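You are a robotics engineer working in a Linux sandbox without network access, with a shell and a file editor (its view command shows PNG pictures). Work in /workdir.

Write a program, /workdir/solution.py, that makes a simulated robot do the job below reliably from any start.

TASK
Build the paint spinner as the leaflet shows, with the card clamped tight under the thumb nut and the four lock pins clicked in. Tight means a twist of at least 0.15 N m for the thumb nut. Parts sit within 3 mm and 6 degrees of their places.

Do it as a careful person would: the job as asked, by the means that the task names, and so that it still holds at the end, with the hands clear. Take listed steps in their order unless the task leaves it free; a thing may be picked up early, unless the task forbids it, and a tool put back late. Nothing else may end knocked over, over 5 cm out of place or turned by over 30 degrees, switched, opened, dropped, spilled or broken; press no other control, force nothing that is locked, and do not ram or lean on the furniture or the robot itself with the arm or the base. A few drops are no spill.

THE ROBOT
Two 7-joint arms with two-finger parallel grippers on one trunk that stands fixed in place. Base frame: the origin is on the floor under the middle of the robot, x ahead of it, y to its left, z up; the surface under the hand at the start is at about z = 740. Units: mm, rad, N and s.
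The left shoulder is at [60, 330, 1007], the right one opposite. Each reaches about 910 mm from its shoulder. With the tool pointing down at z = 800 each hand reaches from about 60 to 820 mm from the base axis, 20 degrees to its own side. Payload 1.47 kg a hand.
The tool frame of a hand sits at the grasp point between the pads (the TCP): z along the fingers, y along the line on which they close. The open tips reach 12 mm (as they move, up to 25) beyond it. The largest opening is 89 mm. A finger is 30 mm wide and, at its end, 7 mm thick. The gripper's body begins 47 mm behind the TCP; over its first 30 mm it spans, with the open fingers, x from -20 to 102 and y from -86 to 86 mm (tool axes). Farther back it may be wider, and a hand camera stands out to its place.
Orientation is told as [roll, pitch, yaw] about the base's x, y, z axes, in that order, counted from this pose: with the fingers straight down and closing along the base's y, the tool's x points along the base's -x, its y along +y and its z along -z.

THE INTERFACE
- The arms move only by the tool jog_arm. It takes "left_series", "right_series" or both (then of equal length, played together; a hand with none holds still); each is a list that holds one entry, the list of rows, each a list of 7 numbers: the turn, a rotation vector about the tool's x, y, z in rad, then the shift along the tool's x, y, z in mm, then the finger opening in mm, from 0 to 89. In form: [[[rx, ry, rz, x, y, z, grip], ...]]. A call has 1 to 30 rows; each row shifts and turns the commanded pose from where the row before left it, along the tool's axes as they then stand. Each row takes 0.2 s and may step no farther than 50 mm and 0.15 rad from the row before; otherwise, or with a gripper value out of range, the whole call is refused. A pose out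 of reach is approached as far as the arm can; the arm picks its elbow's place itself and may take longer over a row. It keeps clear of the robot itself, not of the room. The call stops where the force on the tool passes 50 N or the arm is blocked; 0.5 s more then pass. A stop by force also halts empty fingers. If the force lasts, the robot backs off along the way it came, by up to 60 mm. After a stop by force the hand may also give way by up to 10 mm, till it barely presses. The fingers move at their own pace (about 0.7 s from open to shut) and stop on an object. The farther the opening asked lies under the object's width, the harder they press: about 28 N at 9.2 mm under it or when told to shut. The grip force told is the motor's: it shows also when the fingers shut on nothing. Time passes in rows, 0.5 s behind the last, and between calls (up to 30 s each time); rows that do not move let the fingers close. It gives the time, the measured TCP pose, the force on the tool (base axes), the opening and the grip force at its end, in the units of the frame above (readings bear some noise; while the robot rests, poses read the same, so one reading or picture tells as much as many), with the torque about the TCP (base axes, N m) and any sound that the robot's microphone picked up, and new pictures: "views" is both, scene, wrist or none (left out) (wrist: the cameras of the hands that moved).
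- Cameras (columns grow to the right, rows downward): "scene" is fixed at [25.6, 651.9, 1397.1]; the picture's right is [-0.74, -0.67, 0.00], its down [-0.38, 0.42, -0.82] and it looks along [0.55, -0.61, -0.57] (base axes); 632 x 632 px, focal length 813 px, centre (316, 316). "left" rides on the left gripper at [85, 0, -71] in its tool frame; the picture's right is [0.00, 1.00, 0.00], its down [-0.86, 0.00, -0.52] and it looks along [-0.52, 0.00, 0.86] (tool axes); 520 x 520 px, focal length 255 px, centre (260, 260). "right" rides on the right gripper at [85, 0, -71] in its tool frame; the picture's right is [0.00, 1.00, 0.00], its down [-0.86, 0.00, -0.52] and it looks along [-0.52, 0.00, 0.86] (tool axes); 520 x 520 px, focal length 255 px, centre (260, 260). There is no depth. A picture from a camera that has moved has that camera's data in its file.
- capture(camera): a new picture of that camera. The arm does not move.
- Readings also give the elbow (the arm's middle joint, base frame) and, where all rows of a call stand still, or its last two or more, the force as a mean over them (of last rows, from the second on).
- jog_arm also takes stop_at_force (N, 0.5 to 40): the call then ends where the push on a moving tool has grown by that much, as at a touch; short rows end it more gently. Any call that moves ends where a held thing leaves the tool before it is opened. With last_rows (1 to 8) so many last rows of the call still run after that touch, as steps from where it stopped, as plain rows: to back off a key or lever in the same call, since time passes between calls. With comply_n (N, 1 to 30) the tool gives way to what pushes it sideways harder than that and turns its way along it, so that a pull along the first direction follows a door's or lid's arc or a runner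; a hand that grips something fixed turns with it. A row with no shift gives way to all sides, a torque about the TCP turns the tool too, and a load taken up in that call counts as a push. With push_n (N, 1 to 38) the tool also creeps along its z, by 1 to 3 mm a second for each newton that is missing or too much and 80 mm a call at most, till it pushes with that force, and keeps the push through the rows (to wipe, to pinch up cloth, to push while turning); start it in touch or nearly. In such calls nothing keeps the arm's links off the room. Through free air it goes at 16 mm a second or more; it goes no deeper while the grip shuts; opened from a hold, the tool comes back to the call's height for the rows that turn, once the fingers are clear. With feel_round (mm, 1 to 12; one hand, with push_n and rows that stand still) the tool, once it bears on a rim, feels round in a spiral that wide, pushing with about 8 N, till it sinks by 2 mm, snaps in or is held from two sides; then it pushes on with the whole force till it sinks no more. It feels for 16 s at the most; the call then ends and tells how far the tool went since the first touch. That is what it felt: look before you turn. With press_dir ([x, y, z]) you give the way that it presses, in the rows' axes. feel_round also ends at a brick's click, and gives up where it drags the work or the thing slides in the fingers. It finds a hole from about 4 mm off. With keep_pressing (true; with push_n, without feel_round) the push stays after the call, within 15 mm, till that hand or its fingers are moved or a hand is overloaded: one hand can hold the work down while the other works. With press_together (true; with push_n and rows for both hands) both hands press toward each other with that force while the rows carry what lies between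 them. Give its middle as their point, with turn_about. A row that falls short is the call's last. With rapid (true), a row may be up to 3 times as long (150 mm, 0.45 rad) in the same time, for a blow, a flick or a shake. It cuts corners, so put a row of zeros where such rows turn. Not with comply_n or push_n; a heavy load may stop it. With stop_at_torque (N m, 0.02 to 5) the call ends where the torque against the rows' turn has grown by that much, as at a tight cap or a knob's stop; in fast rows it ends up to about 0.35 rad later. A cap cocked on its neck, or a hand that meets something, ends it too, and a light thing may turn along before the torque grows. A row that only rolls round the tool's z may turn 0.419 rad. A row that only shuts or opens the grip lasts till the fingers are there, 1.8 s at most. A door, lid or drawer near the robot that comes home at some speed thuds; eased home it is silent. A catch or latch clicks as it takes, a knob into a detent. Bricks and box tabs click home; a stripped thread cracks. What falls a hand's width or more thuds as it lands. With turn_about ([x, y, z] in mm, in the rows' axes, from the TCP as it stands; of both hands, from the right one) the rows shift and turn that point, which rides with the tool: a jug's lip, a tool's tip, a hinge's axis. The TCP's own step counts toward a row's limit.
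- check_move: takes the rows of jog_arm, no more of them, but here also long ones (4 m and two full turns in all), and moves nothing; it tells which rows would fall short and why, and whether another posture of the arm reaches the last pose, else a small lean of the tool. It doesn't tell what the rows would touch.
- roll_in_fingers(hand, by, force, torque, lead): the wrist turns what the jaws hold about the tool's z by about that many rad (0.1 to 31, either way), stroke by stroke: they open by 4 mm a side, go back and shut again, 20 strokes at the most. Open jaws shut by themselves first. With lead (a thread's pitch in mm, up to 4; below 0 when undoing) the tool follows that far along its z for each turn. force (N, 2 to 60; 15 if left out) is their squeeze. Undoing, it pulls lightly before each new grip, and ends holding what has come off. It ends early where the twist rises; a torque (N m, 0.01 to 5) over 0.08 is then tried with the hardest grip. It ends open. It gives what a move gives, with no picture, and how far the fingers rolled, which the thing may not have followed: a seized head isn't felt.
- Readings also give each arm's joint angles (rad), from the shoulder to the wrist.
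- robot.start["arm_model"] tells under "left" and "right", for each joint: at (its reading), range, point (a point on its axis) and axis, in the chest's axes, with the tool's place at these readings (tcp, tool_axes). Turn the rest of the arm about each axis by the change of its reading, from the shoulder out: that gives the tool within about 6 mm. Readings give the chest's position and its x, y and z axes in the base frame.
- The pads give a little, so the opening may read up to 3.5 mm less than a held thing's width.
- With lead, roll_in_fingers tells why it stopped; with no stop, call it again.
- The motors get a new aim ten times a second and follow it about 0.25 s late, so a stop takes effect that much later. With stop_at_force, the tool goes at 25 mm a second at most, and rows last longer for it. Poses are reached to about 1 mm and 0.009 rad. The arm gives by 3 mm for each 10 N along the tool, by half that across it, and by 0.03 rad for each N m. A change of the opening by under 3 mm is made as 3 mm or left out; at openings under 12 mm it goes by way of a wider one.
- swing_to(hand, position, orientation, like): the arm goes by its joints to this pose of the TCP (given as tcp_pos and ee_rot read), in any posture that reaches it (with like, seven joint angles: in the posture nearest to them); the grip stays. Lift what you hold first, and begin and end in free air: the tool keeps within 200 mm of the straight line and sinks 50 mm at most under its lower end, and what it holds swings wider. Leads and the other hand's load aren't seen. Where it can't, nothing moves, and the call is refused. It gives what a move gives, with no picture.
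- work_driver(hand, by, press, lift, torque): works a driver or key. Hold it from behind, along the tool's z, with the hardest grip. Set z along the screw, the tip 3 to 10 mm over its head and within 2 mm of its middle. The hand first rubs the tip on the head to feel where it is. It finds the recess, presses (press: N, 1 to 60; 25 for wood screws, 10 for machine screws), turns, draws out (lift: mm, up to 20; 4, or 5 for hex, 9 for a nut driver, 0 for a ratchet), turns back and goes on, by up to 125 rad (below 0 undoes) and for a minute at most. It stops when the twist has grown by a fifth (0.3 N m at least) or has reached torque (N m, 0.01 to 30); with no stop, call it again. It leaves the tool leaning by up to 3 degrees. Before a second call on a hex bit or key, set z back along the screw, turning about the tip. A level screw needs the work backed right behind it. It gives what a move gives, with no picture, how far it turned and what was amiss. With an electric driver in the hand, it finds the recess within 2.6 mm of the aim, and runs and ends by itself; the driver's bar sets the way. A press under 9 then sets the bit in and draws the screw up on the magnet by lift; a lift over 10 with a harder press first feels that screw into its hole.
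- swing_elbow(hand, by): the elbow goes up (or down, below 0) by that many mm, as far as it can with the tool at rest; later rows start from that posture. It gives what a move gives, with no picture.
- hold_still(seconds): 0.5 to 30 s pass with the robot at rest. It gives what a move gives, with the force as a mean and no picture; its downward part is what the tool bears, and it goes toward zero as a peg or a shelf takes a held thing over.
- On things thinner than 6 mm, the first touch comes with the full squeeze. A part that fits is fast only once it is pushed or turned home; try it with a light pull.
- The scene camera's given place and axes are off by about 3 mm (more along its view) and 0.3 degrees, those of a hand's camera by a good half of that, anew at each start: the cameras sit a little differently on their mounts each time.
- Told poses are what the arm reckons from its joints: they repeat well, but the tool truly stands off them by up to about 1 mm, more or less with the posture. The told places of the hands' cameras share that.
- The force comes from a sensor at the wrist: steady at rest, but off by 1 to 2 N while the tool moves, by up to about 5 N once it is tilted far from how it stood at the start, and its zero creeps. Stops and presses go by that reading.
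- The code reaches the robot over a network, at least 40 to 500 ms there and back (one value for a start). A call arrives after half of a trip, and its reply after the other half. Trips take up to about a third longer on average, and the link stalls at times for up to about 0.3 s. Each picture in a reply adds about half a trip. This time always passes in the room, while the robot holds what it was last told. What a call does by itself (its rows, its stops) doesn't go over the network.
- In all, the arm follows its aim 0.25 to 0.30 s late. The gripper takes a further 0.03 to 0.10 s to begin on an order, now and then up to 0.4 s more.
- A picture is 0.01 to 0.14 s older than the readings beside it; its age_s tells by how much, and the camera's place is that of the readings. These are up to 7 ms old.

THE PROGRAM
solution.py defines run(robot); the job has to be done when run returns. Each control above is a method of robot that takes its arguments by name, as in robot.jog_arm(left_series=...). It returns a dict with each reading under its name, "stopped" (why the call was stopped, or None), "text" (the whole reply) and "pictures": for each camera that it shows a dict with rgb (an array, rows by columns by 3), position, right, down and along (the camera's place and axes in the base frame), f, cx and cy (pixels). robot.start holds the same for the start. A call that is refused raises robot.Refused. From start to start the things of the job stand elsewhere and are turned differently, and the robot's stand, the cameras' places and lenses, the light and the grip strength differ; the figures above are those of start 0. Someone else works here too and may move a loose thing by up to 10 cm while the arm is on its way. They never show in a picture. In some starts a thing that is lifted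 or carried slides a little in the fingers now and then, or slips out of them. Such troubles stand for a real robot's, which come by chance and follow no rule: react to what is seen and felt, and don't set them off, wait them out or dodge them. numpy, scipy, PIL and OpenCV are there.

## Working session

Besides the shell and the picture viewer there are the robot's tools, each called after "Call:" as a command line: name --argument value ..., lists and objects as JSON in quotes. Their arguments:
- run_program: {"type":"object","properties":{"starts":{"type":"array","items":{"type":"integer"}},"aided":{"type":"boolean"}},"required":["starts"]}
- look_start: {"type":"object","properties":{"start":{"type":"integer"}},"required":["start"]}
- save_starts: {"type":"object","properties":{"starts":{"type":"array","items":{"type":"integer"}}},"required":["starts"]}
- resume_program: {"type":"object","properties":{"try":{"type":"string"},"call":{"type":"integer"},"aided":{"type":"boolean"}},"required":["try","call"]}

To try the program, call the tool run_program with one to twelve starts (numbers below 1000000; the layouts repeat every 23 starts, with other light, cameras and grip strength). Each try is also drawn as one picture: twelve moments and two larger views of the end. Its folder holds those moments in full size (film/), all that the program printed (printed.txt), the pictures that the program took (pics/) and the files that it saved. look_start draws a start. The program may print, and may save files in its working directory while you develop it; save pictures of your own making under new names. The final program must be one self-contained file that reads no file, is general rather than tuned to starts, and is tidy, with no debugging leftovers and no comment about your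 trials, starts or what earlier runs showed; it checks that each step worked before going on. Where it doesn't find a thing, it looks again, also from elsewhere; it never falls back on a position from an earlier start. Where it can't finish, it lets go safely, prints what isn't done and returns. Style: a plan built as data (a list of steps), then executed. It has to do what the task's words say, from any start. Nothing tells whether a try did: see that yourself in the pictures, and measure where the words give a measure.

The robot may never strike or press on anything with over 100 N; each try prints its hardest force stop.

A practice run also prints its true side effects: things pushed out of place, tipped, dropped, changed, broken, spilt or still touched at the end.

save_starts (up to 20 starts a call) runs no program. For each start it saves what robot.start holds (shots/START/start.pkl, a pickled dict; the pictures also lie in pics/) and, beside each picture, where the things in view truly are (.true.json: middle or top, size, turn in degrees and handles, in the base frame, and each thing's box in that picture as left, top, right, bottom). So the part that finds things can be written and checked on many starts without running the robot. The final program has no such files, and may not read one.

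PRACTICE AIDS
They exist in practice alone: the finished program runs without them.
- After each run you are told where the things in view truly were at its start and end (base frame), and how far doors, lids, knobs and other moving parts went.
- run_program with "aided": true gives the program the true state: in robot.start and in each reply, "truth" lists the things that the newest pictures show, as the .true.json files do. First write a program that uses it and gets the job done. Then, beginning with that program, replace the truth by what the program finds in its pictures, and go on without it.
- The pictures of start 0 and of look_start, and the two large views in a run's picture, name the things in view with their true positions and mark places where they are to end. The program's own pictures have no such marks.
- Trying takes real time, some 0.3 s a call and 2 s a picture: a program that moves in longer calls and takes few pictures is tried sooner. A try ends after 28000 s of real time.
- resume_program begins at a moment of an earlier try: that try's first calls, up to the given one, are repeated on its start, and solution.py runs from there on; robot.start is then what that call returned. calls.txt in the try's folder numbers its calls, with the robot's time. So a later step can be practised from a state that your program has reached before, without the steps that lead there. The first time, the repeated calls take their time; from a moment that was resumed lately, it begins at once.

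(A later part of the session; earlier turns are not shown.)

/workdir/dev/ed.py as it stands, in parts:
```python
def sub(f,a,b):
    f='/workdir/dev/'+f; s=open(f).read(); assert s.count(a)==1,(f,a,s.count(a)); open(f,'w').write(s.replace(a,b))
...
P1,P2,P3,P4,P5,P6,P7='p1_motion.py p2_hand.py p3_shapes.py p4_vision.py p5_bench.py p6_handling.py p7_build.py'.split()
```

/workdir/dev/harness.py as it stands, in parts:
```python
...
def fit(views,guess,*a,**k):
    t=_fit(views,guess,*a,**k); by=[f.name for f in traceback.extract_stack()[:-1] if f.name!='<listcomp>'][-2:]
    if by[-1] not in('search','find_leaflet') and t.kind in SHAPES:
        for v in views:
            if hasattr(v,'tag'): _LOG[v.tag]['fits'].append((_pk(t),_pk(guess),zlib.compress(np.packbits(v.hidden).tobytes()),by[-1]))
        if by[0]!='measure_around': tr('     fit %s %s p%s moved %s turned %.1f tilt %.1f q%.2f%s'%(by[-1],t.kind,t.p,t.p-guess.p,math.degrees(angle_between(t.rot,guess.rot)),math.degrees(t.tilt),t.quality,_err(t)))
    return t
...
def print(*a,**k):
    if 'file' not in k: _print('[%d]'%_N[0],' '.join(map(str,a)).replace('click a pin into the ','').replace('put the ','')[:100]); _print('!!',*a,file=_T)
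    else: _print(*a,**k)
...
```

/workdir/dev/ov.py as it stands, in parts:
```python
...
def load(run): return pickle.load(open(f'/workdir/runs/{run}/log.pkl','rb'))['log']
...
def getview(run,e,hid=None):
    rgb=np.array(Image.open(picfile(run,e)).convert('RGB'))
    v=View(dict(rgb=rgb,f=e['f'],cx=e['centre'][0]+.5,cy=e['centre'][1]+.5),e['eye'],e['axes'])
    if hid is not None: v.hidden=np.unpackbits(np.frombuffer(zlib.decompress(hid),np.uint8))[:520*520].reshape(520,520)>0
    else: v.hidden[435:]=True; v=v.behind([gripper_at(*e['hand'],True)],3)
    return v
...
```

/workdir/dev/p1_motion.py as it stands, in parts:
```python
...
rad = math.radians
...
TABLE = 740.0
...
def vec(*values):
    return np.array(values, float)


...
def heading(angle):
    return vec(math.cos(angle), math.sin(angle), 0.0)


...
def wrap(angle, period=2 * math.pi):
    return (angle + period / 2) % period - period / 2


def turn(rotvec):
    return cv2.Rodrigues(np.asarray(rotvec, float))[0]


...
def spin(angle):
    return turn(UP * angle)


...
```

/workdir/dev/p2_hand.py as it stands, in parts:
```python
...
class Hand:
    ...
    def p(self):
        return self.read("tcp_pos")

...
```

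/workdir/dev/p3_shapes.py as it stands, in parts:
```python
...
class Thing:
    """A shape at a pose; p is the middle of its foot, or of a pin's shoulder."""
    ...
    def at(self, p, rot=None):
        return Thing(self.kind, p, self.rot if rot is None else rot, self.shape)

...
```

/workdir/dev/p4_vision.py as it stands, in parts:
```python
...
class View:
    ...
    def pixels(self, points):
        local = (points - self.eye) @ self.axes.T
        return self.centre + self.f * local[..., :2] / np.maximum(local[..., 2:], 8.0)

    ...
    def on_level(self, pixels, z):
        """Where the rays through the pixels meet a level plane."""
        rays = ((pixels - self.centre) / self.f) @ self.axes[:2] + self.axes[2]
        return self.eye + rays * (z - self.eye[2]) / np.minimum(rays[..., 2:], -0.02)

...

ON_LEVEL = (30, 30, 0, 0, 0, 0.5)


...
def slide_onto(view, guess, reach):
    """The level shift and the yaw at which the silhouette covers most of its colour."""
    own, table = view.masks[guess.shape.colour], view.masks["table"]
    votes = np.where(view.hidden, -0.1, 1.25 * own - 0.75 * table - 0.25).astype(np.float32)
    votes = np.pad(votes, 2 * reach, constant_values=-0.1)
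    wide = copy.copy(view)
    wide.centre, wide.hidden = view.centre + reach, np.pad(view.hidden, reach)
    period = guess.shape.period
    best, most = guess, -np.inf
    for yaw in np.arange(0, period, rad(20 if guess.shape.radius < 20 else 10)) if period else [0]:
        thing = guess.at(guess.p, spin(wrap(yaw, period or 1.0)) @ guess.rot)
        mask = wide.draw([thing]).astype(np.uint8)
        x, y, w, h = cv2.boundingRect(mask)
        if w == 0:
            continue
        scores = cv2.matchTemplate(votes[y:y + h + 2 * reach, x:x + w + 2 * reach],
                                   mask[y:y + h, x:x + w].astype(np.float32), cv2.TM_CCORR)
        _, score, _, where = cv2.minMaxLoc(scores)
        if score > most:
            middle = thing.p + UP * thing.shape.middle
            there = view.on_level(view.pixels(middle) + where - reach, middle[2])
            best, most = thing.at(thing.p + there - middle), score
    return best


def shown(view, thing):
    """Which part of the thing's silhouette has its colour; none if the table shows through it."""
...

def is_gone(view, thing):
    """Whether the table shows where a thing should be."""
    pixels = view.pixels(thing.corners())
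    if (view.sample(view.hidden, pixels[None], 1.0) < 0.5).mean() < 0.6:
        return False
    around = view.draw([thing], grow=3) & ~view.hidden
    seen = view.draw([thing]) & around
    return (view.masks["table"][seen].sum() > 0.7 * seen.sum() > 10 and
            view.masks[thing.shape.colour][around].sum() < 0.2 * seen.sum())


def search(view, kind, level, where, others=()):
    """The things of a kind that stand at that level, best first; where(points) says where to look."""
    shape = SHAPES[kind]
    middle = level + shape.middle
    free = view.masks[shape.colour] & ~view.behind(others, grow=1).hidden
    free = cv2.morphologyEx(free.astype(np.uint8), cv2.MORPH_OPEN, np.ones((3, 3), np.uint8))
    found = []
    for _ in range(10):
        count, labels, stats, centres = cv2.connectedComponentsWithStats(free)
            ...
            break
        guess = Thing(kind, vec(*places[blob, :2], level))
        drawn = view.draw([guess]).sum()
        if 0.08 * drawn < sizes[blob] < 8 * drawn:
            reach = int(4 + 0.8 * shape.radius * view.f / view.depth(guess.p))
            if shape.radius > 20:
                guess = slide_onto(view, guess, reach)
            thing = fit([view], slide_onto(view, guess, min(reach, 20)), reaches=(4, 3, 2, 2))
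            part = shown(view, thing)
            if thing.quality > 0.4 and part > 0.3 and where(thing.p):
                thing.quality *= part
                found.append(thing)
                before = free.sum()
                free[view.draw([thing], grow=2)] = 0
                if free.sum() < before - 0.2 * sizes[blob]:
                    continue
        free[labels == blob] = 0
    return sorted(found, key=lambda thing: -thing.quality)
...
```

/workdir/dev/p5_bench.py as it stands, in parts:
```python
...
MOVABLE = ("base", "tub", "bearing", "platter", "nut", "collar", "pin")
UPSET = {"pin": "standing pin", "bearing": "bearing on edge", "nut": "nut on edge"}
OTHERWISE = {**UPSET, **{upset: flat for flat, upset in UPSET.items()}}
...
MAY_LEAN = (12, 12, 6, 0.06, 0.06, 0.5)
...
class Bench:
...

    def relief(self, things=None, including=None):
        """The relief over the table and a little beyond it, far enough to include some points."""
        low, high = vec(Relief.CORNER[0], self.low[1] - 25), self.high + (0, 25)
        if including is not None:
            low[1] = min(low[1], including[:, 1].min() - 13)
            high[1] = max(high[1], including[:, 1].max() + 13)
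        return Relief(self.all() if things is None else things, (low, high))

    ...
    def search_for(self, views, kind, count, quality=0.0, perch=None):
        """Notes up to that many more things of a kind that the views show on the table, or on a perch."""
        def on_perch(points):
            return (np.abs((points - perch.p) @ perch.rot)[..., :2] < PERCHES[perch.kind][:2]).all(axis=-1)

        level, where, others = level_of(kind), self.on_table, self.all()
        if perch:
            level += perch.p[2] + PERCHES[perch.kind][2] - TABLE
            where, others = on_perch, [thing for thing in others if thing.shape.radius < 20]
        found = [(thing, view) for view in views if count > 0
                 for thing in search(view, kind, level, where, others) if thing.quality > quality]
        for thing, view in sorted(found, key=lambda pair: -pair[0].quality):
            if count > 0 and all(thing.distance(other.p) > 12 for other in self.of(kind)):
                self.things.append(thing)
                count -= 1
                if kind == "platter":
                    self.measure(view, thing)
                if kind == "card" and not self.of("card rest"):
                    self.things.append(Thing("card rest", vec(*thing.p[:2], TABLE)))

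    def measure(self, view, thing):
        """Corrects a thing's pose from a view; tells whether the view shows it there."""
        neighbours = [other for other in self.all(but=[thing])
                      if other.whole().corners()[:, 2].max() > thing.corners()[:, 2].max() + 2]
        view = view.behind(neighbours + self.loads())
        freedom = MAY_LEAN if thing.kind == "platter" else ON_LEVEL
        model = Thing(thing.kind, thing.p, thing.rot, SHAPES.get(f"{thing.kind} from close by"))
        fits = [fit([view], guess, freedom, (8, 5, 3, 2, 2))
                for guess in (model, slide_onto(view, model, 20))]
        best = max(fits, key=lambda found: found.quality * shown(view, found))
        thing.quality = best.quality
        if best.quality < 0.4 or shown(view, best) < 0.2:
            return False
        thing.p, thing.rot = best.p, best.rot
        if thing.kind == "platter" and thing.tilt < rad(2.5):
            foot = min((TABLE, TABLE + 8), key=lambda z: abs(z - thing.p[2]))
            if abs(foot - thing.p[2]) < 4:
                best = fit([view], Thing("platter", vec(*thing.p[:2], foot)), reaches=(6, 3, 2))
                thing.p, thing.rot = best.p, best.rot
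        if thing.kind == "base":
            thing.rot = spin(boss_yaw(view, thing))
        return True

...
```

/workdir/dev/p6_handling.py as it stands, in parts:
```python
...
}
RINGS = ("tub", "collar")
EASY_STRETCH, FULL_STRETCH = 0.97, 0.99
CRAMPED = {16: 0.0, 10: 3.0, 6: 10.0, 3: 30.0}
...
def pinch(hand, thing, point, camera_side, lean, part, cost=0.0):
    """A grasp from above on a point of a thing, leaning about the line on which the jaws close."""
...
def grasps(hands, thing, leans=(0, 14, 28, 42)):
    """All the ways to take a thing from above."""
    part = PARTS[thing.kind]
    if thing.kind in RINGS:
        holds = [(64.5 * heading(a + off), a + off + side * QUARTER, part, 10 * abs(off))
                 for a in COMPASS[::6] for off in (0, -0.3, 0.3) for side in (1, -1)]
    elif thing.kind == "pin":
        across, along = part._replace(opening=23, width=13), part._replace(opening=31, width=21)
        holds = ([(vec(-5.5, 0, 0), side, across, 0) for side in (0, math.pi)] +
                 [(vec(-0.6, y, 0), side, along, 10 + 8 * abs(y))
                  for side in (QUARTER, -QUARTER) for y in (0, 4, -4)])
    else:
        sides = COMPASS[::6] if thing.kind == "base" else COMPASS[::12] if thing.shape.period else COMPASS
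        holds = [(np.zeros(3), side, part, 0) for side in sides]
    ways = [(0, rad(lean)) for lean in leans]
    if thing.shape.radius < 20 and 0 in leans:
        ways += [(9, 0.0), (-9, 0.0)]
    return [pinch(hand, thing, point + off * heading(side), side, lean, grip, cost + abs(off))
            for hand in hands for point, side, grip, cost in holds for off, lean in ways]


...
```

```bash
cd /workdir; cat dev/harness.py; cat dev/ov.py; cat dev/mk.py; cat dev/ed.py; cat dev/tt.sh
```

```text
# ================= DEV HARNESS =================
import pickle, base64, zlib, traceback, time as _time
np.set_printoptions(precision=2, suppress=True, linewidth=200)
_T=open('trace.txt','w'); _LOG=[]; _N=[0]; _TRUTH={}; _B=[None]; _STATES={}
_NAMES={'spinner base':'base','drip tub':'tub','thrust bearing':'bearing','spinner platter':'platter','spin card':'card','thumb nut':'nut','splash collar':'collar','lock pin':'pin'}
def tr(*a): print(*a,file=_T); _T.flush()
def _pk(t): return None if t is None else (t.kind,t.p.copy(),t.rot.copy(),t.quality)
def _un(d):
    if d is None: return None
    t=Thing(d[0],d[1],d[2]); t.quality=d[3]; return t
_call=Rig.call
def _call2(s,name,**k):
    r=_call(s,name,**k); _N[0]+=1
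    new={}
    for t in r.get('truth') or []: new.setdefault(_NAMES.get(t['name'],t['name']),[]).append(t)
    _TRUTH.update(new)
    extra=[l for l in r['text'].split('\n') if l and not l.startswith(('left_','right_','time_s','chest','left joints','right joints','pictures'))]
    if name not in('capture','hold_still'):
        for h in s.hands:
            if h.side+'_series' in k or k.get('hand')==h.side:
                fr=[f.name for f in traceback.extract_stack()[:-1] if f.name not in('jog','_call2','play','<module>','run','carry_out','_carry','_run_code','move')][-3:]
                tr('   %d %.0fs %s %s p%s w%.1f F%s T%s q%s'%(_N[0],s.reading['time_s'],h.side[0],'>'.join(fr),h.p,h.opening,h.read('force'),h.read('wrist_torque'),np.round(h.joints,1)),' | '.join(extra).replace('the force on the tool changed by as much as was asked','F').replace("the commanded pose now lies on the row's line, as far along as the tool got",'')[:120])
    return r
Rig.call=_call2
_look=Hand.look
def _look2(h):
    v=_look(h); v.tag=len(_LOG)
    _LOG.append(dict(call=_N[0],side=h.side,eye=v.eye,axes=v.axes,f=v.f,centre=v.centre,hand=(h.p,h.rot,h.opening),fits=[],truth=h.rig.reading.get('truth'),by=[f.name for f in traceback.extract_stack()[:-1]][-2:]))
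    tr('  look #%d call %d %s q%s'%(v.tag,_N[0],h.side,h.joints))
    return v
Hand.look=_look2
def _err(t):
    c=_TRUTH.get(t.kind)
    if not c: return ''
    c=min(c,key=lambda c:length(t.p[:2]-c['centre'][:2]))
    m=t.p-0.65*t.rot[:,0] if t.kind=='pin' else t.p+t.rot[:,2]*t.shape.whole.top/2
    return ' err %s tilt%s'%(np.round(m-c['centre'],1),c['tilt'])+(' dyaw %.1f'%math.degrees(wrap(t.yaw-rad(c['yaw']),t.shape.period)) if t.shape.period else '')
_fit=fit
def fit(views,guess,*a,**k):
    t=_fit(views,guess,*a,**k); by=[f.name for f in traceback.extract_stack()[:-1] if f.name!='<listcomp>'][-2:]
    if by[-1] not in('search','find_leaflet') and t.kind in SHAPES:
        for v in views:
            if hasattr(v,'tag'): _LOG[v.tag]['fits'].append((_pk(t),_pk(guess),zlib.compress(np.packbits(v.hidden).tobytes()),by[-1]))
        if by[0]!='measure_around': tr('     fit %s %s p%s moved %s turned %.1f tilt %.1f q%.2f%s'%(by[-1],t.kind,t.p,t.p-guess.p,math.degrees(angle_between(t.rot,guess.rot)),math.degrees(t.tilt),t.quality,_err(t)))
    return t
def _state(b):
    return dict(call=_N[0],things=[_pk(t) for t in b.bench.things],built=[_pk(t) for t in b.bench.built],low=b.bench.low,high=b.bench.high,site=b.site,
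        hands=[dict(mount=h.mount,grip=h.grip,load=_pk(h.load),load_width=h.load_width,aim=h.aim,aim_rot=h.aim_rot) for h in b.hands],start=b._start)
_carry_out=carry_out
def carry_out(b,step):
    i=PLAN.index(step)
    if i<FIRST: return True
    if i>LAST: return True
    _STATES[i]=_state(b); t0=_time.time()
    tr('== STEP %d %s (call %d)'%(i,step.name,_N[0]))
    ok=_carry_out(b,step)
    tr('== end %d ok=%s call %d t=%.0f real %.0f'%(i,ok,_N[0],b.rig.reading['time_s'],_time.time()-t0))
    _STATES[i+1]=_state(b)
    if i==0:
        for t in b.bench.things: tr('   thing',t.kind,t.p,'yaw %.0f q%.2f'%(math.degrees(t.yaw),t.quality),_err(t))
    if i==1: tr('   site',b.site)
    return ok
_print=print
def print(*a,**k):
    if 'file' not in k: _print('[%d]'%_N[0],' '.join(map(str,a)).replace('click a pin into the ','').replace('put the ','')[:100]); _print('!!',*a,file=_T)
    else: _print(*a,**k)
_Builder_init=Builder.__init__
def _init(b,robot):
    S=pickle.loads(zlib.decompress(base64.b64decode(STATE))) if STATE else None
    if S:
        class R:
            def __getattr__(s,n): return getattr(robot,n)
        r=R(); r.start={**S['start'],**robot.start,'pictures':S['start']['pictures']}; _Builder_init(b,r); b._start=S['start']; _N[0]=S['call']
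        b.bench.things=[_un(t) for t in S['things']]; b.bench.built=[_un(t) for t in S['built']]; b.bench.low,b.bench.high,b.site=S['low'],S['high'],S['site']
        for h,d in zip(b.hands,S['hands']): h.__dict__.update(d); h.load=_un(d['load'])
        if b.site is not None: b.keep_free=[Thing("site",b.site,shape=Shape("dark",[prism(circle(135),0,90)]))]
    else:
        _Builder_init(b,robot); s=robot.start
        b._start={**{k:s[k] for k in('arm_model','chest position','chest axes')},'pictures':{h:{'position':list(s['pictures'][h]['position'])} for h in SIDES}}
    _B[0]=b
Builder.__init__=_init
_run=run
def run(robot):
    try:
        _run(robot)
        if 'experiment' in globals(): experiment(_B[0])
    except Exception: _print(traceback.format_exc()[-900:]); tr(traceback.format_exc())
    finally:
        pickle.dump(dict(log=_LOG,states=_STATES),open('log.pkl','wb'))
        _print('calls',_N[0],'time',_B[0].rig.reading['time_s'])

_rest=Hand.rest
def _rest2(h,seconds=0.5):
    r=_rest(h,seconds)
    if traceback.extract_stack()[-2].name=='pull_tight':
        tr('      twist',h.read('wrist_torque'),'holder',h.other.read('force'),h.other.p)
    return r
Hand.rest=_rest2
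#!/usr/bin/env python3
"""ov.py RUN cols size look[:fit|:full] ...  -> tmp/a.png"""
import sys,zlib,glob; sys.path.insert(0,'/workdir/dev')
from ds import *
from mont import mont
from PIL import Image
ns=src('p1_motion','p3_shapes','p4_vision'); globals().update(ns)
def load(run): return pickle.load(open(f'/workdir/runs/{run}/log.pkl','rb'))['log']
def picfile(run,e):
    fs=sorted(glob.glob(f'/workdir/runs/{run}/pics/*_{e["side"]}.png'),key=lambda f:int(f.split('/')[-1].split('_')[0]))
    L=[l for l in load(run) if l['side']==e['side']]
    k=[l['call'] for l in L].index(e['call'])
    return fs[len(fs)-len(L)+k]
def getview(run,e,hid=None):
    rgb=np.array(Image.open(picfile(run,e)).convert('RGB'))
    v=View(dict(rgb=rgb,f=e['f'],cx=e['centre'][0]+.5,cy=e['centre'][1]+.5),e['eye'],e['axes'])
    if hid is not None: v.hidden=np.unpackbits(np.frombuffer(zlib.decompress(hid),np.uint8))[:520*520].reshape(520,520)>0
    else: v.hidden[435:]=True; v=v.behind([gripper_at(*e['hand'],True)],3)
    return v
def un(d): t=Thing(d[0],d[1],d[2]); t.quality=d[3]; return t
if __name__=='__main__':
    run=sys.argv[1]; cols,size=int(sys.argv[2]),int(sys.argv[3]); ims=[];lab=[]
    for a in sys.argv[4:]:
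        if '/' in a: run,a=a.split('/')
        L=load(run); k,_,f=a.partition(':'); e=L[int(k)]
        if f=='full' or not e['fits']:
            ims.append(cv2.resize(getview(run,e).rgb.astype(np.uint8),(size,size),interpolation=cv2.INTER_AREA)); lab.append(a); continue
        for t,g,hid,by in ([e['fits'][int(f)]] if f else e['fits']):
            ims.append(overlay(ns,getview(run,e,hid),[un(t)],size,pad=25)); lab.append(f'{k} {by} {t[0]} {t[3]:.2f}')
    mont(ims,'/workdir/tmp/a.png',cols,labels=lab)
#!/usr/bin/env python3
"""mk.py [--final] [--last N] [--resume RUN STEP] [--exp file]"""
import sys,pickle,base64,zlib,glob,ast
a=sys.argv[1:]; D='/workdir/dev/'
src=''.join(open(f).read() for f in sorted(glob.glob(D+'p[0-9]_*.py')))
if '--final' not in a:
    first,last,state=0,99,''
    if '--last' in a: last=int(a[a.index('--last')+1])
    if '--resume' in a:
        i=a.index('--resume'); first=int(a[i+2]); S=pickle.load(open(f'/workdir/runs/{a[i+1]}/log.pkl','rb'))['states'][first]
        state=base64.b64encode(zlib.compress(pickle.dumps(S))).decode(); print('resume',a[i+1],'call',S['call'])
    src+=f'\nFIRST,LAST,STATE={first},{last},{state!r}\n'+open(D+'harness.py').read()
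    if '--exp' in a: src+=open(D+a[a.index('--exp')+1]).read()
ast.parse(src); open('/workdir/solution.py','w').write(src); print(len(src.split('\n')),'lines')
def sub(f,a,b):
    f='/workdir/dev/'+f; s=open(f).read(); assert s.count(a)==1,(f,a,s.count(a)); open(f,'w').write(s.replace(a,b))
def between(f,a,b,new):
    f='/workdir/dev/'+f; s=open(f).read(); assert s.count(a)==1,(f,a,s.count(a)); i=s.index(a); j=s.index(b,i) if b else len(s); open(f,'w').write(s[:i]+new+s[j:])
P1,P2,P3,P4,P5,P6,P7='p1_motion.py p2_hand.py p3_shapes.py p4_vision.py p5_bench.py p6_handling.py p7_build.py'.split()
#!/bin/bash
# tt.sh RUN from-pattern to-pattern [width]
awk "/$2/,/$3/" /workdir/runs/$1/trace.txt | sed 's/T\[[^]]*\]//;s/_run_module_as_main>//;s/  */ /g' | cut -c1-${4:-150}
```

```bash
cd /workdir; cat dev/p2_hand.py
```

```text
# ---------------------------------------------------------------- the robot

WRIST_BEND = 0.4


class Rig:
    """The robot with its newest readings."""

    def __init__(self, robot):
        self.robot, self.reading = robot, dict(robot.start)
        self.hands = [Hand(self, side) for side in SIDES]
        self.snaps = 0

    def call(self, name, **arguments):
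        try:
            reply = getattr(self.robot, name)(**arguments)
        except self.robot.Refused as refusal:
            raise Refusal(f"{name} was refused: {refusal}") from refusal
        self.reading.update(reply)
        self.snaps += "snap" in reply["text"]
        if reply.get("stopped"):
            for hand in self.hands:
                hand.take_over()
        return reply

    def move_together(self, stops):
        """Takes both hands a short way to their stops at once; gives the reply."""
        series = {}
        for hand, (p, rot) in stops.items():
            poses = [(hand.aim + (p - hand.aim) * share, rot) for share in (0.25, 0.5, 0.75, 1, 1, 1)]
            series[hand.side + "_series"] = [hand.rows_for(poses)]
        for hand, stop in stops.items():
            hand.aim, hand.aim_rot = stop
        return self.call("jog_arm", **series)


class Hand:
    """One arm with its gripper and camera; load is what it holds, in the tool frame."""

    def __init__(self, rig, side):
        self.rig, self.side = rig, side
        self.outward = 1.0 if side == "left" else -1.0
        start = rig.reading
        self.chain = Chain(start["arm_model"][side], np.array(start["chest position"]),
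                           start["chest axes"])
        self.mount = (np.array(start["pictures"][side]["position"]) - self.p) @ self.rot
        self.grip, self.load, self.load_width = WIDE_OPEN, None, 0.0
        self.take_over()

    def read(self, name):
        return np.array(self.rig.reading[f"{self.side}_{name}"], float)

    @property
    def other(self):
        return self.rig.hands[1 - SIDES.index(self.side)]

    @property
    def p(self):
        return self.read("tcp_pos")

    @property
    def rot(self):
        return Rotation.from_euler("xyz", self.read("ee_rot")).as_matrix() @ FINGERS_DOWN

    @property
    def joints(self):
        return self.read("joint angles")

    @property
    def opening(self):
        return float(self.read("grip_width"))

    @property
    def twisted(self):
        """Whether the arm has drifted far from its elbow-up posture."""
        return abs(self.joints[2]) > 1.1 or abs(self.joints[4]) > 1.5

    @property
    def has_lost_load(self):
        return self.load is not None and self.opening < self.load_width - 3.0

    def is_at(self, p, rot, within=4.0):
        return length(self.p - p) < within and angle_between(self.rot, rot) < within / 100

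    def take_over(self):
        """Goes on from the measured pose instead of the commanded one."""
        self.aim, self.aim_rot = self.p, self.rot

    def hold(self, thing):
        self.load = thing.at((thing.p - self.p) @ self.rot, self.rot.T @ thing.rot)

    def held(self):
        return self.load.at(self.p + self.rot @ self.load.p, self.rot @ self.load.rot)

    def pose_for(self, goal):
        """The pose that puts the load where the goal is."""
        rot = goal.rot @ self.load.rot.T
        return goal.p - rot @ self.load.p, rot

    def route(self, stops, pace=35.0):
        """Poses for rows through the stops, rolling the way round that the last joint allows."""
        poses, start, q = [], (self.aim, self.aim_rot), self.joints
        for stop in stops:
            best = None
            for long_way in (False, True):
                leg = poses_between(start, stop, pace, long_way)
                end, over = q, 0.0
                for pose in leg[::-3][::-1]:
                    end = self.chain.solve(end, *pose, rounds=5)[0]
                    over = max(over, abs(end[6]) - self.chain.high[6])
                if best is None or over < best[0]:
                    best = over, leg, end
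                if over < 0.02 or angle_between(start[1], stop[1]) < 0.2:
                    break
            poses += best[1]
            start, q = stop, best[2]
        return poses

    def strays(self, q):
        """Whether the arm hangs low or sticks out to the side at these joint angles."""
        elbow, wrist = self.chain.forward(q)[2][3:5]
        return (self.outward * elbow[1] > max(430, self.outward * wrist[1] - 20)
                or elbow[2] < TABLE + 340 or wrist[2] < TABLE + 110)

    def easy_rows(self, poses):
        """How many of the poses the arm will run through with its elbow up and its wrist bent."""
        q = self.joints
        for count, pose in enumerate(poses):
            q = self.chain.solve(q, *pose, rounds=5)[0]
            if self.strays(q) or abs(q[5]) < WRIST_BEND:
                return count
        return len(poses)

    def follow(self, poses):
        """Runs through poses in free air, raising the elbow wherever it strays."""
        while poses:
            count = max(2, self.easy_rows(poses))
            stopped = self.play(poses[:count])
            if stopped:
                raise Trouble(f"the {self.side} hand was stopped: {stopped}")
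            poses = poses[count:]
            if self.strays(self.joints):
                self.rig.call("swing_elbow", hand=self.side, by=300)

    def rows_for(self, poses):
        rows, p0, rot0 = [], self.aim, self.aim_rot
        for p1, rot1 in poses:
            rows.append([float(v) for v in (*rotvec_of(rot0.T @ rot1), *((p1 - p0) @ rot0), self.grip)])
            p0, rot0 = p1, rot1
        return rows

    def jog(self, rows, **options):
        return self.rig.call("jog_arm", **{self.side + "_series": [rows]}, **options)

    def play(self, poses, **options):
        """Runs through the poses; tells why it stopped, if it did."""
        while poses:
            poses = poses_between((self.aim, self.aim_rot), poses[0], 45.0) + poses[1:]
            part, poses = poses[:30], poses[30:]
            stopped = self.jog(self.rows_for(part), **options)["stopped"]
            if stopped:
                return stopped
            self.aim, self.aim_rot = part[-1]
            if not self.is_at(*part[-1], within=9) or {"push_n", "comply_n"} & {*options}:
                self.take_over()
        return None

    def move(self, p, rot=None, pace=35.0, **options):
        stop = (np.array(p, float), self.aim_rot if rot is None else rot)
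        return self.play(self.route([stop], pace), **options)

    def shift(self, step, pace=20.0, **options):
        return self.move(self.aim + step, pace=pace, **options)

    def roll(self, angle, sink=0.0, **options):
        """Turns about the tool's axis and moves along it."""
        count = max(1, math.ceil(abs(angle) / 0.3))
        return self.play([(self.aim + self.aim_rot[:, 2] * sink * t, self.aim_rot @ spin(angle * t))
                          for t in np.arange(1, count + 1) / count], **options)

    def settle(self, p, rot, within=0.6):
        """Brings the measured pose onto the wanted one, making up for the arm's lasting error."""
        for _ in range(4):
            miss, twist = p - self.p, rotvec_of(rot @ self.rot.T)
            if length(miss[:2]) < within and abs(miss[2]) < 2 * within and length(twist) < 0.007:
                return
            share = 1.0 if length(miss) > 2 else 0.6
            if self.move(self.aim + share * miss, turn(twist) @ self.aim_rot, pace=12.0):
                break
        if not self.is_at(p, rot):
            raise Trouble(f"the {self.side} hand can't reach its pose")

    def press(self, force):
        """Pushes straight down and keeps pushing."""
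        self.play([(self.aim, self.aim_rot)] * 10, push_n=force, keep_pressing=True,
                  press_dir=(-UP @ self.aim_rot).tolist())

    def swing(self, p, rot):
        """Goes to a pose by the joints, into the elbow-up posture."""
        angles = Rotation.from_matrix(rot @ FINGERS_DOWN).as_euler("xyz")
        self.rig.call("swing_to", hand=self.side, position=p.tolist(), orientation=angles.tolist(),
                      like=self.chain.posture(p, rot)[0].tolist())
        self.take_over()

        self.grip = float(opening)
        self.jog([[0.0] * 6 + [self.grip]])
        return self.opening

    def rest(self, seconds=0.5):
        """Waits; gives the mean force on the tool."""
        self.rig.call("hold_still", seconds=seconds)
        return self.read("force")

    def picture(self):
        self.rest()
        picture = self.rig.call("capture", camera=self.side)["pictures"][self.side]
        return picture, np.array([picture[name] for name in ("right", "down", "along")], float)

    def look(self):
        picture, axes = self.picture()
        view = View(picture, self.p + self.rot @ self.mount, axes)
        view.hidden[435:] = True
        return view.behind([gripper_at(self.p, self.rot, self.opening, own=True)], grow=3)

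    def align_camera(self, poses):
        """Finds where the camera truly sits from where it sees the open fingertips."""
        views = []
        for pose in poses:
            self.move(*pose)
            picture, axes = self.picture()
            views.append(View(picture, self.mount, axes @ self.rot))
            views[-1].hidden[372:] = True
        tips = Thing("fingertips", np.zeros(3), shape=Shape("dark", fingertips(self.opening)))
        tips = fit(views, tips, (2, 2, 2, 0, 0, 0), (12, 6, 3, 2))
        if tips.quality < 0.3:
            raise Trouble(f"the {self.side} camera doesn't show its fingertips")
        self.mount = self.mount - tips.p


class Push:
    """A hand that is to bear straight down on the spot right under it.

    Under load the arm gives way upward and away from its shoulder; the aims make up for both.
    """

    def __init__(self, hand):
        self.hand, self.zero = hand, hand.rest()
        self.spot, self.rot = hand.p, hand.rot

    @property
    def force(self):
        return self.hand.read("force") - self.zero

    def slide_to(self, spot):
        """Goes over to another spot, barely touching, as far as that is easy."""
        self.spot = spot
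        for _ in range(4):
            if length((self.hand.p - spot)[:2]) < 0.6 or length(self.force[:2]) > 5:
                return
            self.hand.shift(level_part(spot - self.hand.p) + 0.4 * max(0.0, self.force[2] - 1.5) * UP)

    def aim_for(self, wanted):
        """The next aim on the way to a push of that many newtons."""
        hand, force = self.hand, self.force
        more = np.clip(wanted - force[2], -8, 4)
        drift = level_part(hand.p - self.spot - 0.3 * force)
        give = 0.55 * UP + 0.2 * unit(level_part(hand.p - hand.chain.shoulder)) * (force[2] > 1.5)
        righting = turn(0.7 * rotvec_of(self.rot @ hand.rot.T))
        return hand.aim - 0.7 * drift - more * give, righting @ hand.aim_rot
```

```bash
cd /workdir; cat > dev/t_tilt0.py <<'E'
import sys; sys.path.insert(0,'/workdir/dev')
import ov, numpy as np
np.set_printoptions(precision=1,suppress=True,linewidth=200)
for s,k in ((0,16),(2,14),(4,7),(6,17),(8,14),(10,19),(12,14),(18,22),(22,16)):
    L=ov.load(f'050_start{s}')
    e=L[k]
    print(s,k,e['by'],[ (t['name'],t['centre'],t['tilt'],t['yaw']) for t in e['truth'] if t['name'] in('drip tub','spinner base')])
print([t for t in e['truth'] if t['name']=='drip tub'])
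E
python3 dev/t_tilt0.py; python3 dev/ov.py 050_start0 3 420 16:full 050_start2/14:full 050_start4/7:full 050_start6/17:full 050_start8/14:full 050_start10/19:full 050_start12/14:full 050_start18/22:full 050_start22/16:full
```

```text
0 16 ['recover', 'look_over'] [('spinner base', [600.0, 81.0, 768.0], 0, 0.0), ('drip tub', [697.0, 104.0, 767.0], 11, -44.0)]
2 14 ['recover', 'look_over'] [('spinner base', [595.0, 1.0, 768.0], 0, 180.0), ('drip tub', [633.0, 100.0, 767.0], 10, 94.0)]
4 7 ['recover', 'look_over'] [('spinner base', [732.0, -47.0, 768.0], 0, 76.0), ('drip tub', [673.0, 282.0, 775.0], 18, -56.0)]
6 17 ['recover', 'look_over'] [('spinner base', [595.0, -30.0, 768.0], 0, -90.0), ('drip tub', [673.0, 22.0, 768.0], 12, 122.0)]
8 14 ['recover', 'look_over'] [('spinner base', [641.0, 1.0, 768.0], 0, -90.0), ('drip tub', [667.0, -46.0, 785.0], 29, 26.0)]
10 19 ['recover', 'look_over'] [('spinner base', [596.0, 0.0, 768.0], 0, -90.0), ('drip tub', [602.0, -109.0, 766.0], 10, 1.0)]
12 14 ['recover', 'look_over'] [('spinner base', [562.0, -69.0, 768.0], 0, -180.0), ('drip tub', [629.0, -70.0, 782.0], 26, 23.0)]
18 22 ['recover', 'look_over'] [('spinner base', [640.0, 0.0, 768.0], 0, 90.0), ('drip tub', [677.0, 14.0, 790.0], 34, 122.0)]
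22 16 ['recover', 'look_over'] [('spinner base', [595.0, 1.0, 768.0], 0, 90.0), ('drip tub', [645.0, 32.0, 784.0], 27, -3.0)]
[{'name': 'drip tub', 'centre': [645.0, 32.0, 784.0], 'size': [137.0, 137.0, 30.0], 'yaw': -3.0, 'tilt': 27, 'foot_top_z': [728.0, 840.0]}]
```

View /workdir/tmp/a.png

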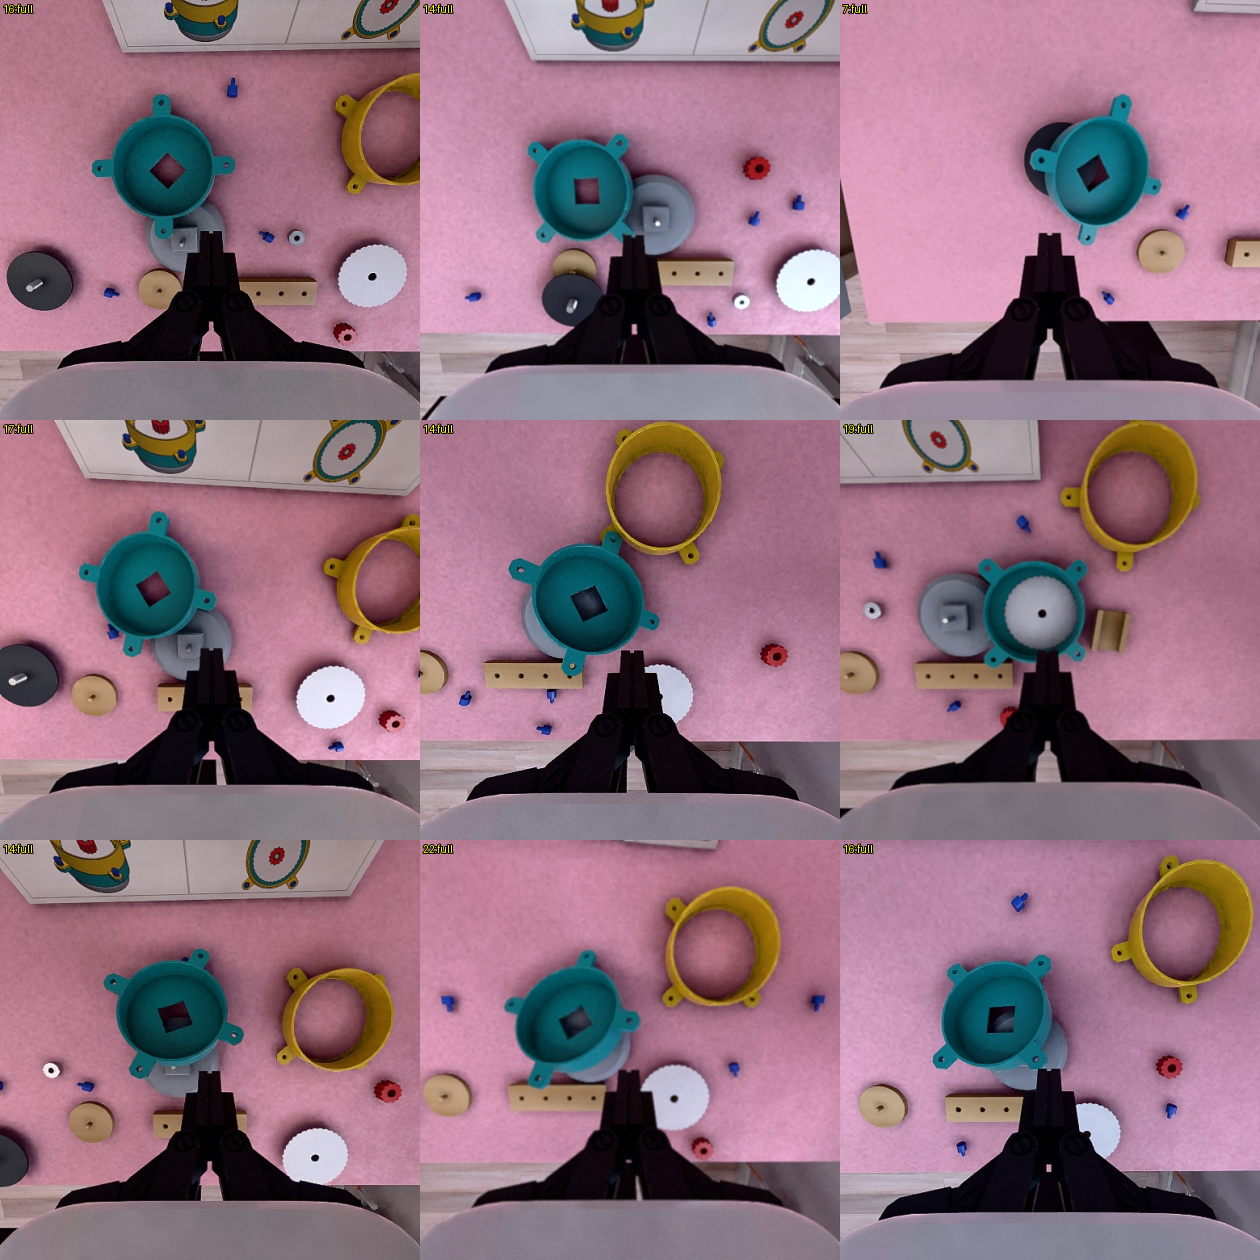

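```bash
cd /workdir; cat > dev/t_tilt.py <<'E'
import sys,time; sys.path.insert(0,'/workdir/dev')
import ov
from ov import *
np.set_printoptions(precision=1,suppress=True,linewidth=200)
def fit_leaning(view, guess):
    middle=guess.p+guess.rot[:,2]*guess.shape.middle
    fits=[]
    for lean,az in [(0,0)]+[(l,a) for l in (13,28) for a in np.arange(0,6.28,rad(60))]:
        rot=turn(rad(lean)*heading(az))
        z=TABLE+66*math.sin(rad(lean))+guess.shape.middle
        c=view.on_level(view.pixels(middle),z)
        g=slide_onto(view,Thing(guess.kind,c-rot[:,2]*guess.shape.middle,rot),20)
        f=fit([view],g,(30,30,10,.2,.2,.5),(12,8,5,3,2,2))
        fits.append((f.quality*shown(view,f),f,lean))
    return max(fits,key=lambda f:f[0]),sorted([round(f[0],2) for f in fits])[::-1]
for s,k in ((0,16),(2,14),(4,7),(6,17),(8,14),(10,19),(12,14),(18,22),(22,16)):
    run=f'050_start{s}'; L=ov.load(run)
    for kk in range(k,min(k+3,len(L))):
        e=L[kk]; v=getview(run,e)
        T=[t for t in e['truth'] if t['name']=='drip tub']
        if not T: continue
        T=T[0]
        free=v.masks['teal']&~v.hidden
        ys,xs=np.nonzero(free)
        c=v.on_level(vec(np.median(xs),np.median(ys)),TABLE+15)
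        g=slide_onto(v,Thing('tub',vec(c[0],c[1],TABLE)),60)
        t0=time.time(); (q,f,lean),qs=fit_leaning(v,g)
        print(s,kk,e['by'][-1],'q %.2f %.2f'%(q,f.quality),'err',f.p+f.rot[:,2]*15-T['centre'],'tilt %.1f/%d'%(math.degrees(f.tilt),T['tilt']),'from',lean,qs[:5],'%.1fs'%(time.time()-t0))
E
python3 dev/t_tilt.py
```

```text
0 16 look_over q 0.93 0.94 err [-1.2 -0.4  0.8] tilt 11.2/11 from 13 [np.float64(0.93), np.float64(0.93), np.float64(0.93), np.float64(0.93), np.float64(0.93)] 0.6s
0 17 overlook q 0.57 0.89 err [-1.7 -0.6  1.4] tilt 10.0/11 from 28 [np.float64(0.57), np.float64(0.57), np.float64(0.56), np.float64(0.56), np.float64(0.56)] 0.6s
0 18 overlook q 0.89 0.91 err [-1.6 -0.4  1.4] tilt 11.1/11 from 28 [np.float64(0.89), np.float64(0.88), np.float64(0.88), np.float64(0.88), np.float64(0.88)] 0.6s
2 14 look_over q 0.82 0.85 err [-1.3 -0.1 -1.6] tilt 10.3/10 from 28 [np.float64(0.82), np.float64(0.82), np.float64(0.8), np.float64(0.8), np.float64(0.8)] 0.6s
2 15 sight q 0.63 0.80 err [0.  0.2 0.7] tilt 10.8/10 from 13 [np.float64(0.63), np.float64(0.63), np.float64(0.63), np.float64(0.63), np.float64(0.63)] 0.9s
2 16 look_over q 0.90 0.95 err [-1.  -0.5 -0.1] tilt 10.4/10 from 28 [np.float64(0.9), np.float64(0.89), np.float64(0.89), np.float64(0.89), np.float64(0.89)] 0.6s
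4 7 look_over q 0.68 0.71 err [ 0.4  0.5 -1. ] tilt 17.9/18 from 28 [np.float64(0.68), np.float64(0.67), np.float64(0.67), np.float64(0.67), np.float64(0.67)] 0.7s
numpy/_core/fromnumeric.py:3860: RuntimeWarning: Mean of empty slice.
  return _methods._mean(a, axis=axis, dtype=dtype,
numpy/_core/_methods.py:144: RuntimeWarning: invalid value encountered in scalar divide
  ret = ret.dtype.type(ret / rcount)
p4_vision:57: RuntimeWarning: invalid value encountered in cast
p4_vision:88: RuntimeWarning: invalid value encountered in cast
Traceback (most recent call last):
  File "/workdir/dev/t_tilt.py", line 27, in <module>
    t0=time.time(); (q,f,lean),qs=fit_leaning(v,g)
                                  ~~~~~~~~~~~^^^^^
  File "/workdir/dev/t_tilt.py", line 13, in fit_leaning
    f=fit([view],g,(30,30,10,.2,.2,.5),(12,8,5,3,2,2))
  File "p4_vision", line 142, in fit
  File "p4_vision", line 89, in outline
ValueError: repeats may not contain negative values.
```

```bash
cd /workdir; sed -i 's/        ys,xs=np.nonzero(free)/        ys,xs=np.nonzero(free)\n        if len(xs)<100: continue/; s/round(f\[0\],2)/round(float(f[0]),2)/' dev/t_tilt.py; python3 dev/t_tilt.py | tail -n +7
```

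```text
4 7 look_over q 0.68 0.71 err [ 0.4  0.5 -1. ] tilt 17.9/18 from 28 [0.68, 0.67, 0.67, 0.67, 0.67] 0.6s
6 17 look_over q 0.90 0.92 err [0.4 0.6 0.7] tilt 11.5/12 from 13 [0.9, 0.9, 0.9, 0.9, 0.9] 0.6s
6 18 overlook q 0.45 0.84 err [0.4 1.6 2.4] tilt 11.6/12 from 28 [0.45, 0.44, 0.43, 0.43, 0.43] 0.6s
6 19 overlook q 0.81 0.84 err [ 0.8  0.5 -0.2] tilt 11.7/12 from 13 [0.81, 0.81, 0.81, 0.81, 0.81] 0.6s
8 14 look_over q 0.87 0.88 err [-0.  -0.6  0.8] tilt 28.5/29 from 0 [0.87, 0.87, 0.86, 0.86, 0.86] 0.7s
8 15 overlook q 0.07 0.69 err [ 26.4 -29.1 -13.7] tilt 10.5/29 from 13 [0.07, 0.07, 0.07, 0.06, 0.06] 0.5s
8 16 overlook q 0.86 0.87 err [-0.3 -0.8  0.3] tilt 29.0/29 from 13 [0.86, 0.85, 0.85, 0.85, 0.85] 0.6s
10 19 look_over q 0.40 0.75 err [0.3 1.2 1.6] tilt 10.1/10 from 13 [0.4, 0.4, 0.4, 0.4, 0.4] 0.6s
10 20 overlook q 0.12 0.87 err [  0.6 -10.9 -10.4] tilt 6.1/10 from 0 [0.12, 0.11, 0.1, 0.1, 0.1] 0.5s
10 21 overlook q 0.07 0.21 err [372.3  52.7  15.8] tilt 45.3/10 from 28 [0.07, 0.06, 0.05, 0.05, 0.02] 0.6s
12 14 look_over q 0.92 0.93 err [-0.2  0.8  0.6] tilt 25.5/26 from 13 [0.92, 0.92, 0.92, 0.92, 0.91] 0.6s
12 15 overlook q 0.20 0.91 err [  8.5 -10.1 -12.2] tilt 21.0/26 from 13 [0.2, 0.2, 0.19, 0.19, 0.19] 0.5s
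12 16 overlook q 0.79 0.94 err [ 1.  -0.  -0.7] tilt 25.3/26 from 13 [0.79, 0.79, 0.78, 0.78, 0.77] 0.6s
18 22 look_over q 0.87 0.89 err [-1.5  0.2 -2.3] tilt 34.5/34 from 28 [0.87, 0.87, 0.87, 0.87, 0.86] 0.6s
18 23 overlook q 0.42 0.84 err [ 0.4 -1.3 -3.3] tilt 33.8/34 from 28 [0.42, 0.42, 0.42, 0.42, 0.42] 0.6s
18 24 overlook q 0.79 0.82 err [-0.9 -1.4 -3.2] tilt 34.3/34 from 28 [0.79, 0.79, 0.79, 0.79, 0.79] 0.6s
22 16 look_over q 0.90 0.92 err [0.8 0.6 0.4] tilt 26.8/27 from 13 [0.9, 0.9, 0.9, 0.89, 0.89] 0.6s
22 17 overlook q 0.49 0.80 err [-0.3  0.6  1.4] tilt 26.9/27 from 28 [0.49, 0.49, 0.49, 0.49, 0.49] 0.6s
22 18 overlook q 0.80 0.82 err [ 0.2  1.1 -1.1] tilt 26.8/27 from 28 [0.8, 0.79, 0.79, 0.79, 0.78] 0.6s
```

```bash
cd /workdir/dev; cat > _e.py <<'E'
from ed import *
sub(P4,'''thing = guess.at(guess.p, spin(wrap(yaw, period or 1.0)) @ guess.rot)''','''thing = guess.at(guess.p, guess.rot @ spin(wrap(yaw, period or 1.0)))''')
sub(P4,'''def is_gone(view, thing):''','''def level_or_leaning(view, guess, level):
    """The level fit of a large thing that has fallen, or a clearly better one in which it leans."""
    height = guess.shape.middle
    pixel = view.pixels(guess.p + height * guess.rot[:, 2])
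    guesses = [guess]
    for raised, way in itertools.product((22, 55), np.arange(5) * rad(72)):
        rot = turn(rad(20) * heading(way))
        foot = view.on_level(pixel, TABLE + raised + height) - height * rot[:, 2]
        guesses.append(slide_onto(view, Thing(guess.kind, foot, rot), 20))
    leaning = max((fit([view], each, ANY_POSE, (12, 8, 5, 3, 2, 2)) for each in guesses),
                  key=lambda found: found.quality * shown(view, found))
    clear = leaning.quality > max(0.55, level.quality + 0.08) and shown(view, leaning) > 0.3
    return leaning if clear and leaning.p[2] > TABLE + 2.5 else level


def is_gone(view, thing):''')
sub(P4,'''ON_LEVEL = (30, 30, 0, 0, 0, 0.5)
''','''ON_LEVEL, ANY_POSE = (30, 30, 0, 0, 0, 0.5), (30, 30, 10, 0.2, 0.2, 0.5)
''')
sub(P4,'''def search(view, kind, level, where, others=()):''','''def search(view, kind, level, where, others=(), may_lean=False):''')
sub(P4,'''            part = shown(view, thing)
''','''            if may_lean:
                thing = level_or_leaning(view, thing, thing)
            part = shown(view, thing)
''')
sub(P5,'''        found = [(thing, view) for view in views if count > 0
                 for thing in search(view, kind, level, where, others) if thing.quality > quality]
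''','''        found = [(thing, view) for view in views if count > 0
                 for thing in search(view, kind, level, where, others, self.may_lean(kind))
                 if thing.quality > quality]
''')
sub(P5,'''    def relief(self, things=None''','''    def may_lean(self, kind):
        return kind in self.handled and kind in RINGS

    def relief(self, things=None''')
sub(P5,'''        thing.quality = best.quality
        if best.quality < 0.4''','''        if self.may_lean(thing.kind):
            best = level_or_leaning(view, model, best)
        thing.quality = best.quality
        if best.quality < 0.4''')
sub(P6,'''RINGS = ("tub", "collar")
''','')
sub(P5,'''UPSET = {''','''RINGS = ("tub", "collar")
UPSET = {''')
E
python3 _e.py; grep -n "def search" -A32 p4_vision.py | head -5; grep -n "handled" p*.py harness.py
```

```text
228:def search(view, kind, level, where, others=(), may_lean=False):
229-    """The things of a kind that stand at that level, best first; where(points) says where to look."""
230-    shape = SHAPES[kind]
231-    middle = level + shape.middle
232-    free = view.masks[shape.colour] & ~view.behind(others, grow=1).hidden
p5_bench.py:55:    handled are the kinds of things that have been picked up, and so may have fallen.
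p5_bench.py:60:        self.things, self.built, self.handled = [], [], set()
p5_bench.py:87:        return kind in self.handled and kind in RINGS
p5_bench.py:106:        for kind in self.handled & {*UPSET}:
p5_bench.py:164:        if not self.handled & {kind, thing.kind} or not kind:
p6_handling.py:298:        self.bench.handled.add(thing.kind)
```

```bash
cd /workdir/dev; cat > _e.py <<'E'
from ed import *
sub(P5,'''        freedom = MAY_LEAN if thing.kind == "platter" else ON_LEVEL
''','''        freedom = MAY_LEAN if thing.kind == "platter" or thing.tilt > 0.01 else ON_LEVEL
''')
sub(P6,'''        ways += [(9, 0.0), (-9, 0.0)]
    return [pinch(hand, thing, point + off * heading(side), side, lean, grip, cost + abs(off))
''','''        ways += [(off, 0.0) for off in (9, -9, 12.5, -12.5)]
    return [pinch(hand, thing, point + off * heading(side), side, lean, grip, cost + (off / 4.3) ** 2 * 2)
''')
E
python3 _e.py; cd ..; grep -n "!!" runs/050_start14/trace.txt | head -20; grep -n "!!" runs/050_start16/trace.txt | head -30
```

```text
63:!! stand the base there: INDUCED collar row 10/16 at [ 638. -345.  840.]
82:!! stand the base there: INDUCED base row 8/8 at [644.   1. 846.]
132:!! put the drip tub on the boss: INDUCED tub row 8/21 at [747. 251. 888.]
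191:!! put the bearing on the spindle: INDUCED bearing row 8/13 at [574. 122. 872.]
194:!! put the bearing on the spindle: no hand can get at it
195:!! put the bearing on the spindle: no hand can get at it
196:!! put the bearing on the spindle: no hand can get at it
197:!! put the bearing on the spindle: no hand can get at it
198:!! put the bearing on the spindle: no hand can get at it
199:!! put the bearing on the spindle: no hand can get at it
200:!! put the bearing on the spindle: no hand can get at it
205:!! Not done: put the bearing on the spindle; put the platter on the bearing; put the card on the stud; put the thumb nut on the stud; skip; put the splash collar on the tub; fake far left; fake far right; fake near left; fake near right; take the hands away
56:!! stand the base there: INDUCED collar row 14/15 at [ 708. -440.  839.]
80:!! stand the base there: INDUCED base row 5/9 at [666.  92. 846.]
125:!! put the drip tub on the boss: INDUCED tub row 9/15 at [699. 173. 859.]
138:!! put the drip tub on the boss: the tub slipped out of the fingers
140:!! put the drip tub on the boss: the left hand was stopped: stopped in row 1 (left hand): the held thing left the tool; the commanded pose is now the measured one
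194:!! put the bearing on the spindle: INDUCED bearing row 10/19 at [612. 274. 855.]
250:!! put the platter on the bearing: INDUCED platter row 9/13 at [587.  93. 888.]
264:!! put the platter on the bearing: the platter is not where it was
371:!! put the thumb nut on the stud: INDUCED nut row 9/12 at [598. -53. 892.]
468:!! fake far left: INDUCED pin row 8/12 at [ 602. -269.  866.]
513:!! pins lacking 0
553:!! fake far right: INDUCED pin row 13/14 at [688. -61. 903.]
562:!! fake far right: the pin does not lie as it seemed
597:!! fake far right: the pin slipped out of the fingers
648:!! pins lacking 1
686:!! fake near left: INDUCED pin row 5/21 at [ 599. -180.  910.]
695:!! fake near left: the pin does not lie as it seemed
758:!! fake near left: the left hand was stopped: stopped in row 15 (left hand): the held thing left the tool; the commanded pose is now the measured one
814:!! pins lacking 1
832:!! fake near right: INDUCED pin row 9/21 at [623. 316. 846.]
840:!! fake near right: the pin does not lie as it seemed
865:!! fake near right: the pin does not lie as it seemed
943:!! pins lacking 1
950:!! The paint spinner is built.
```

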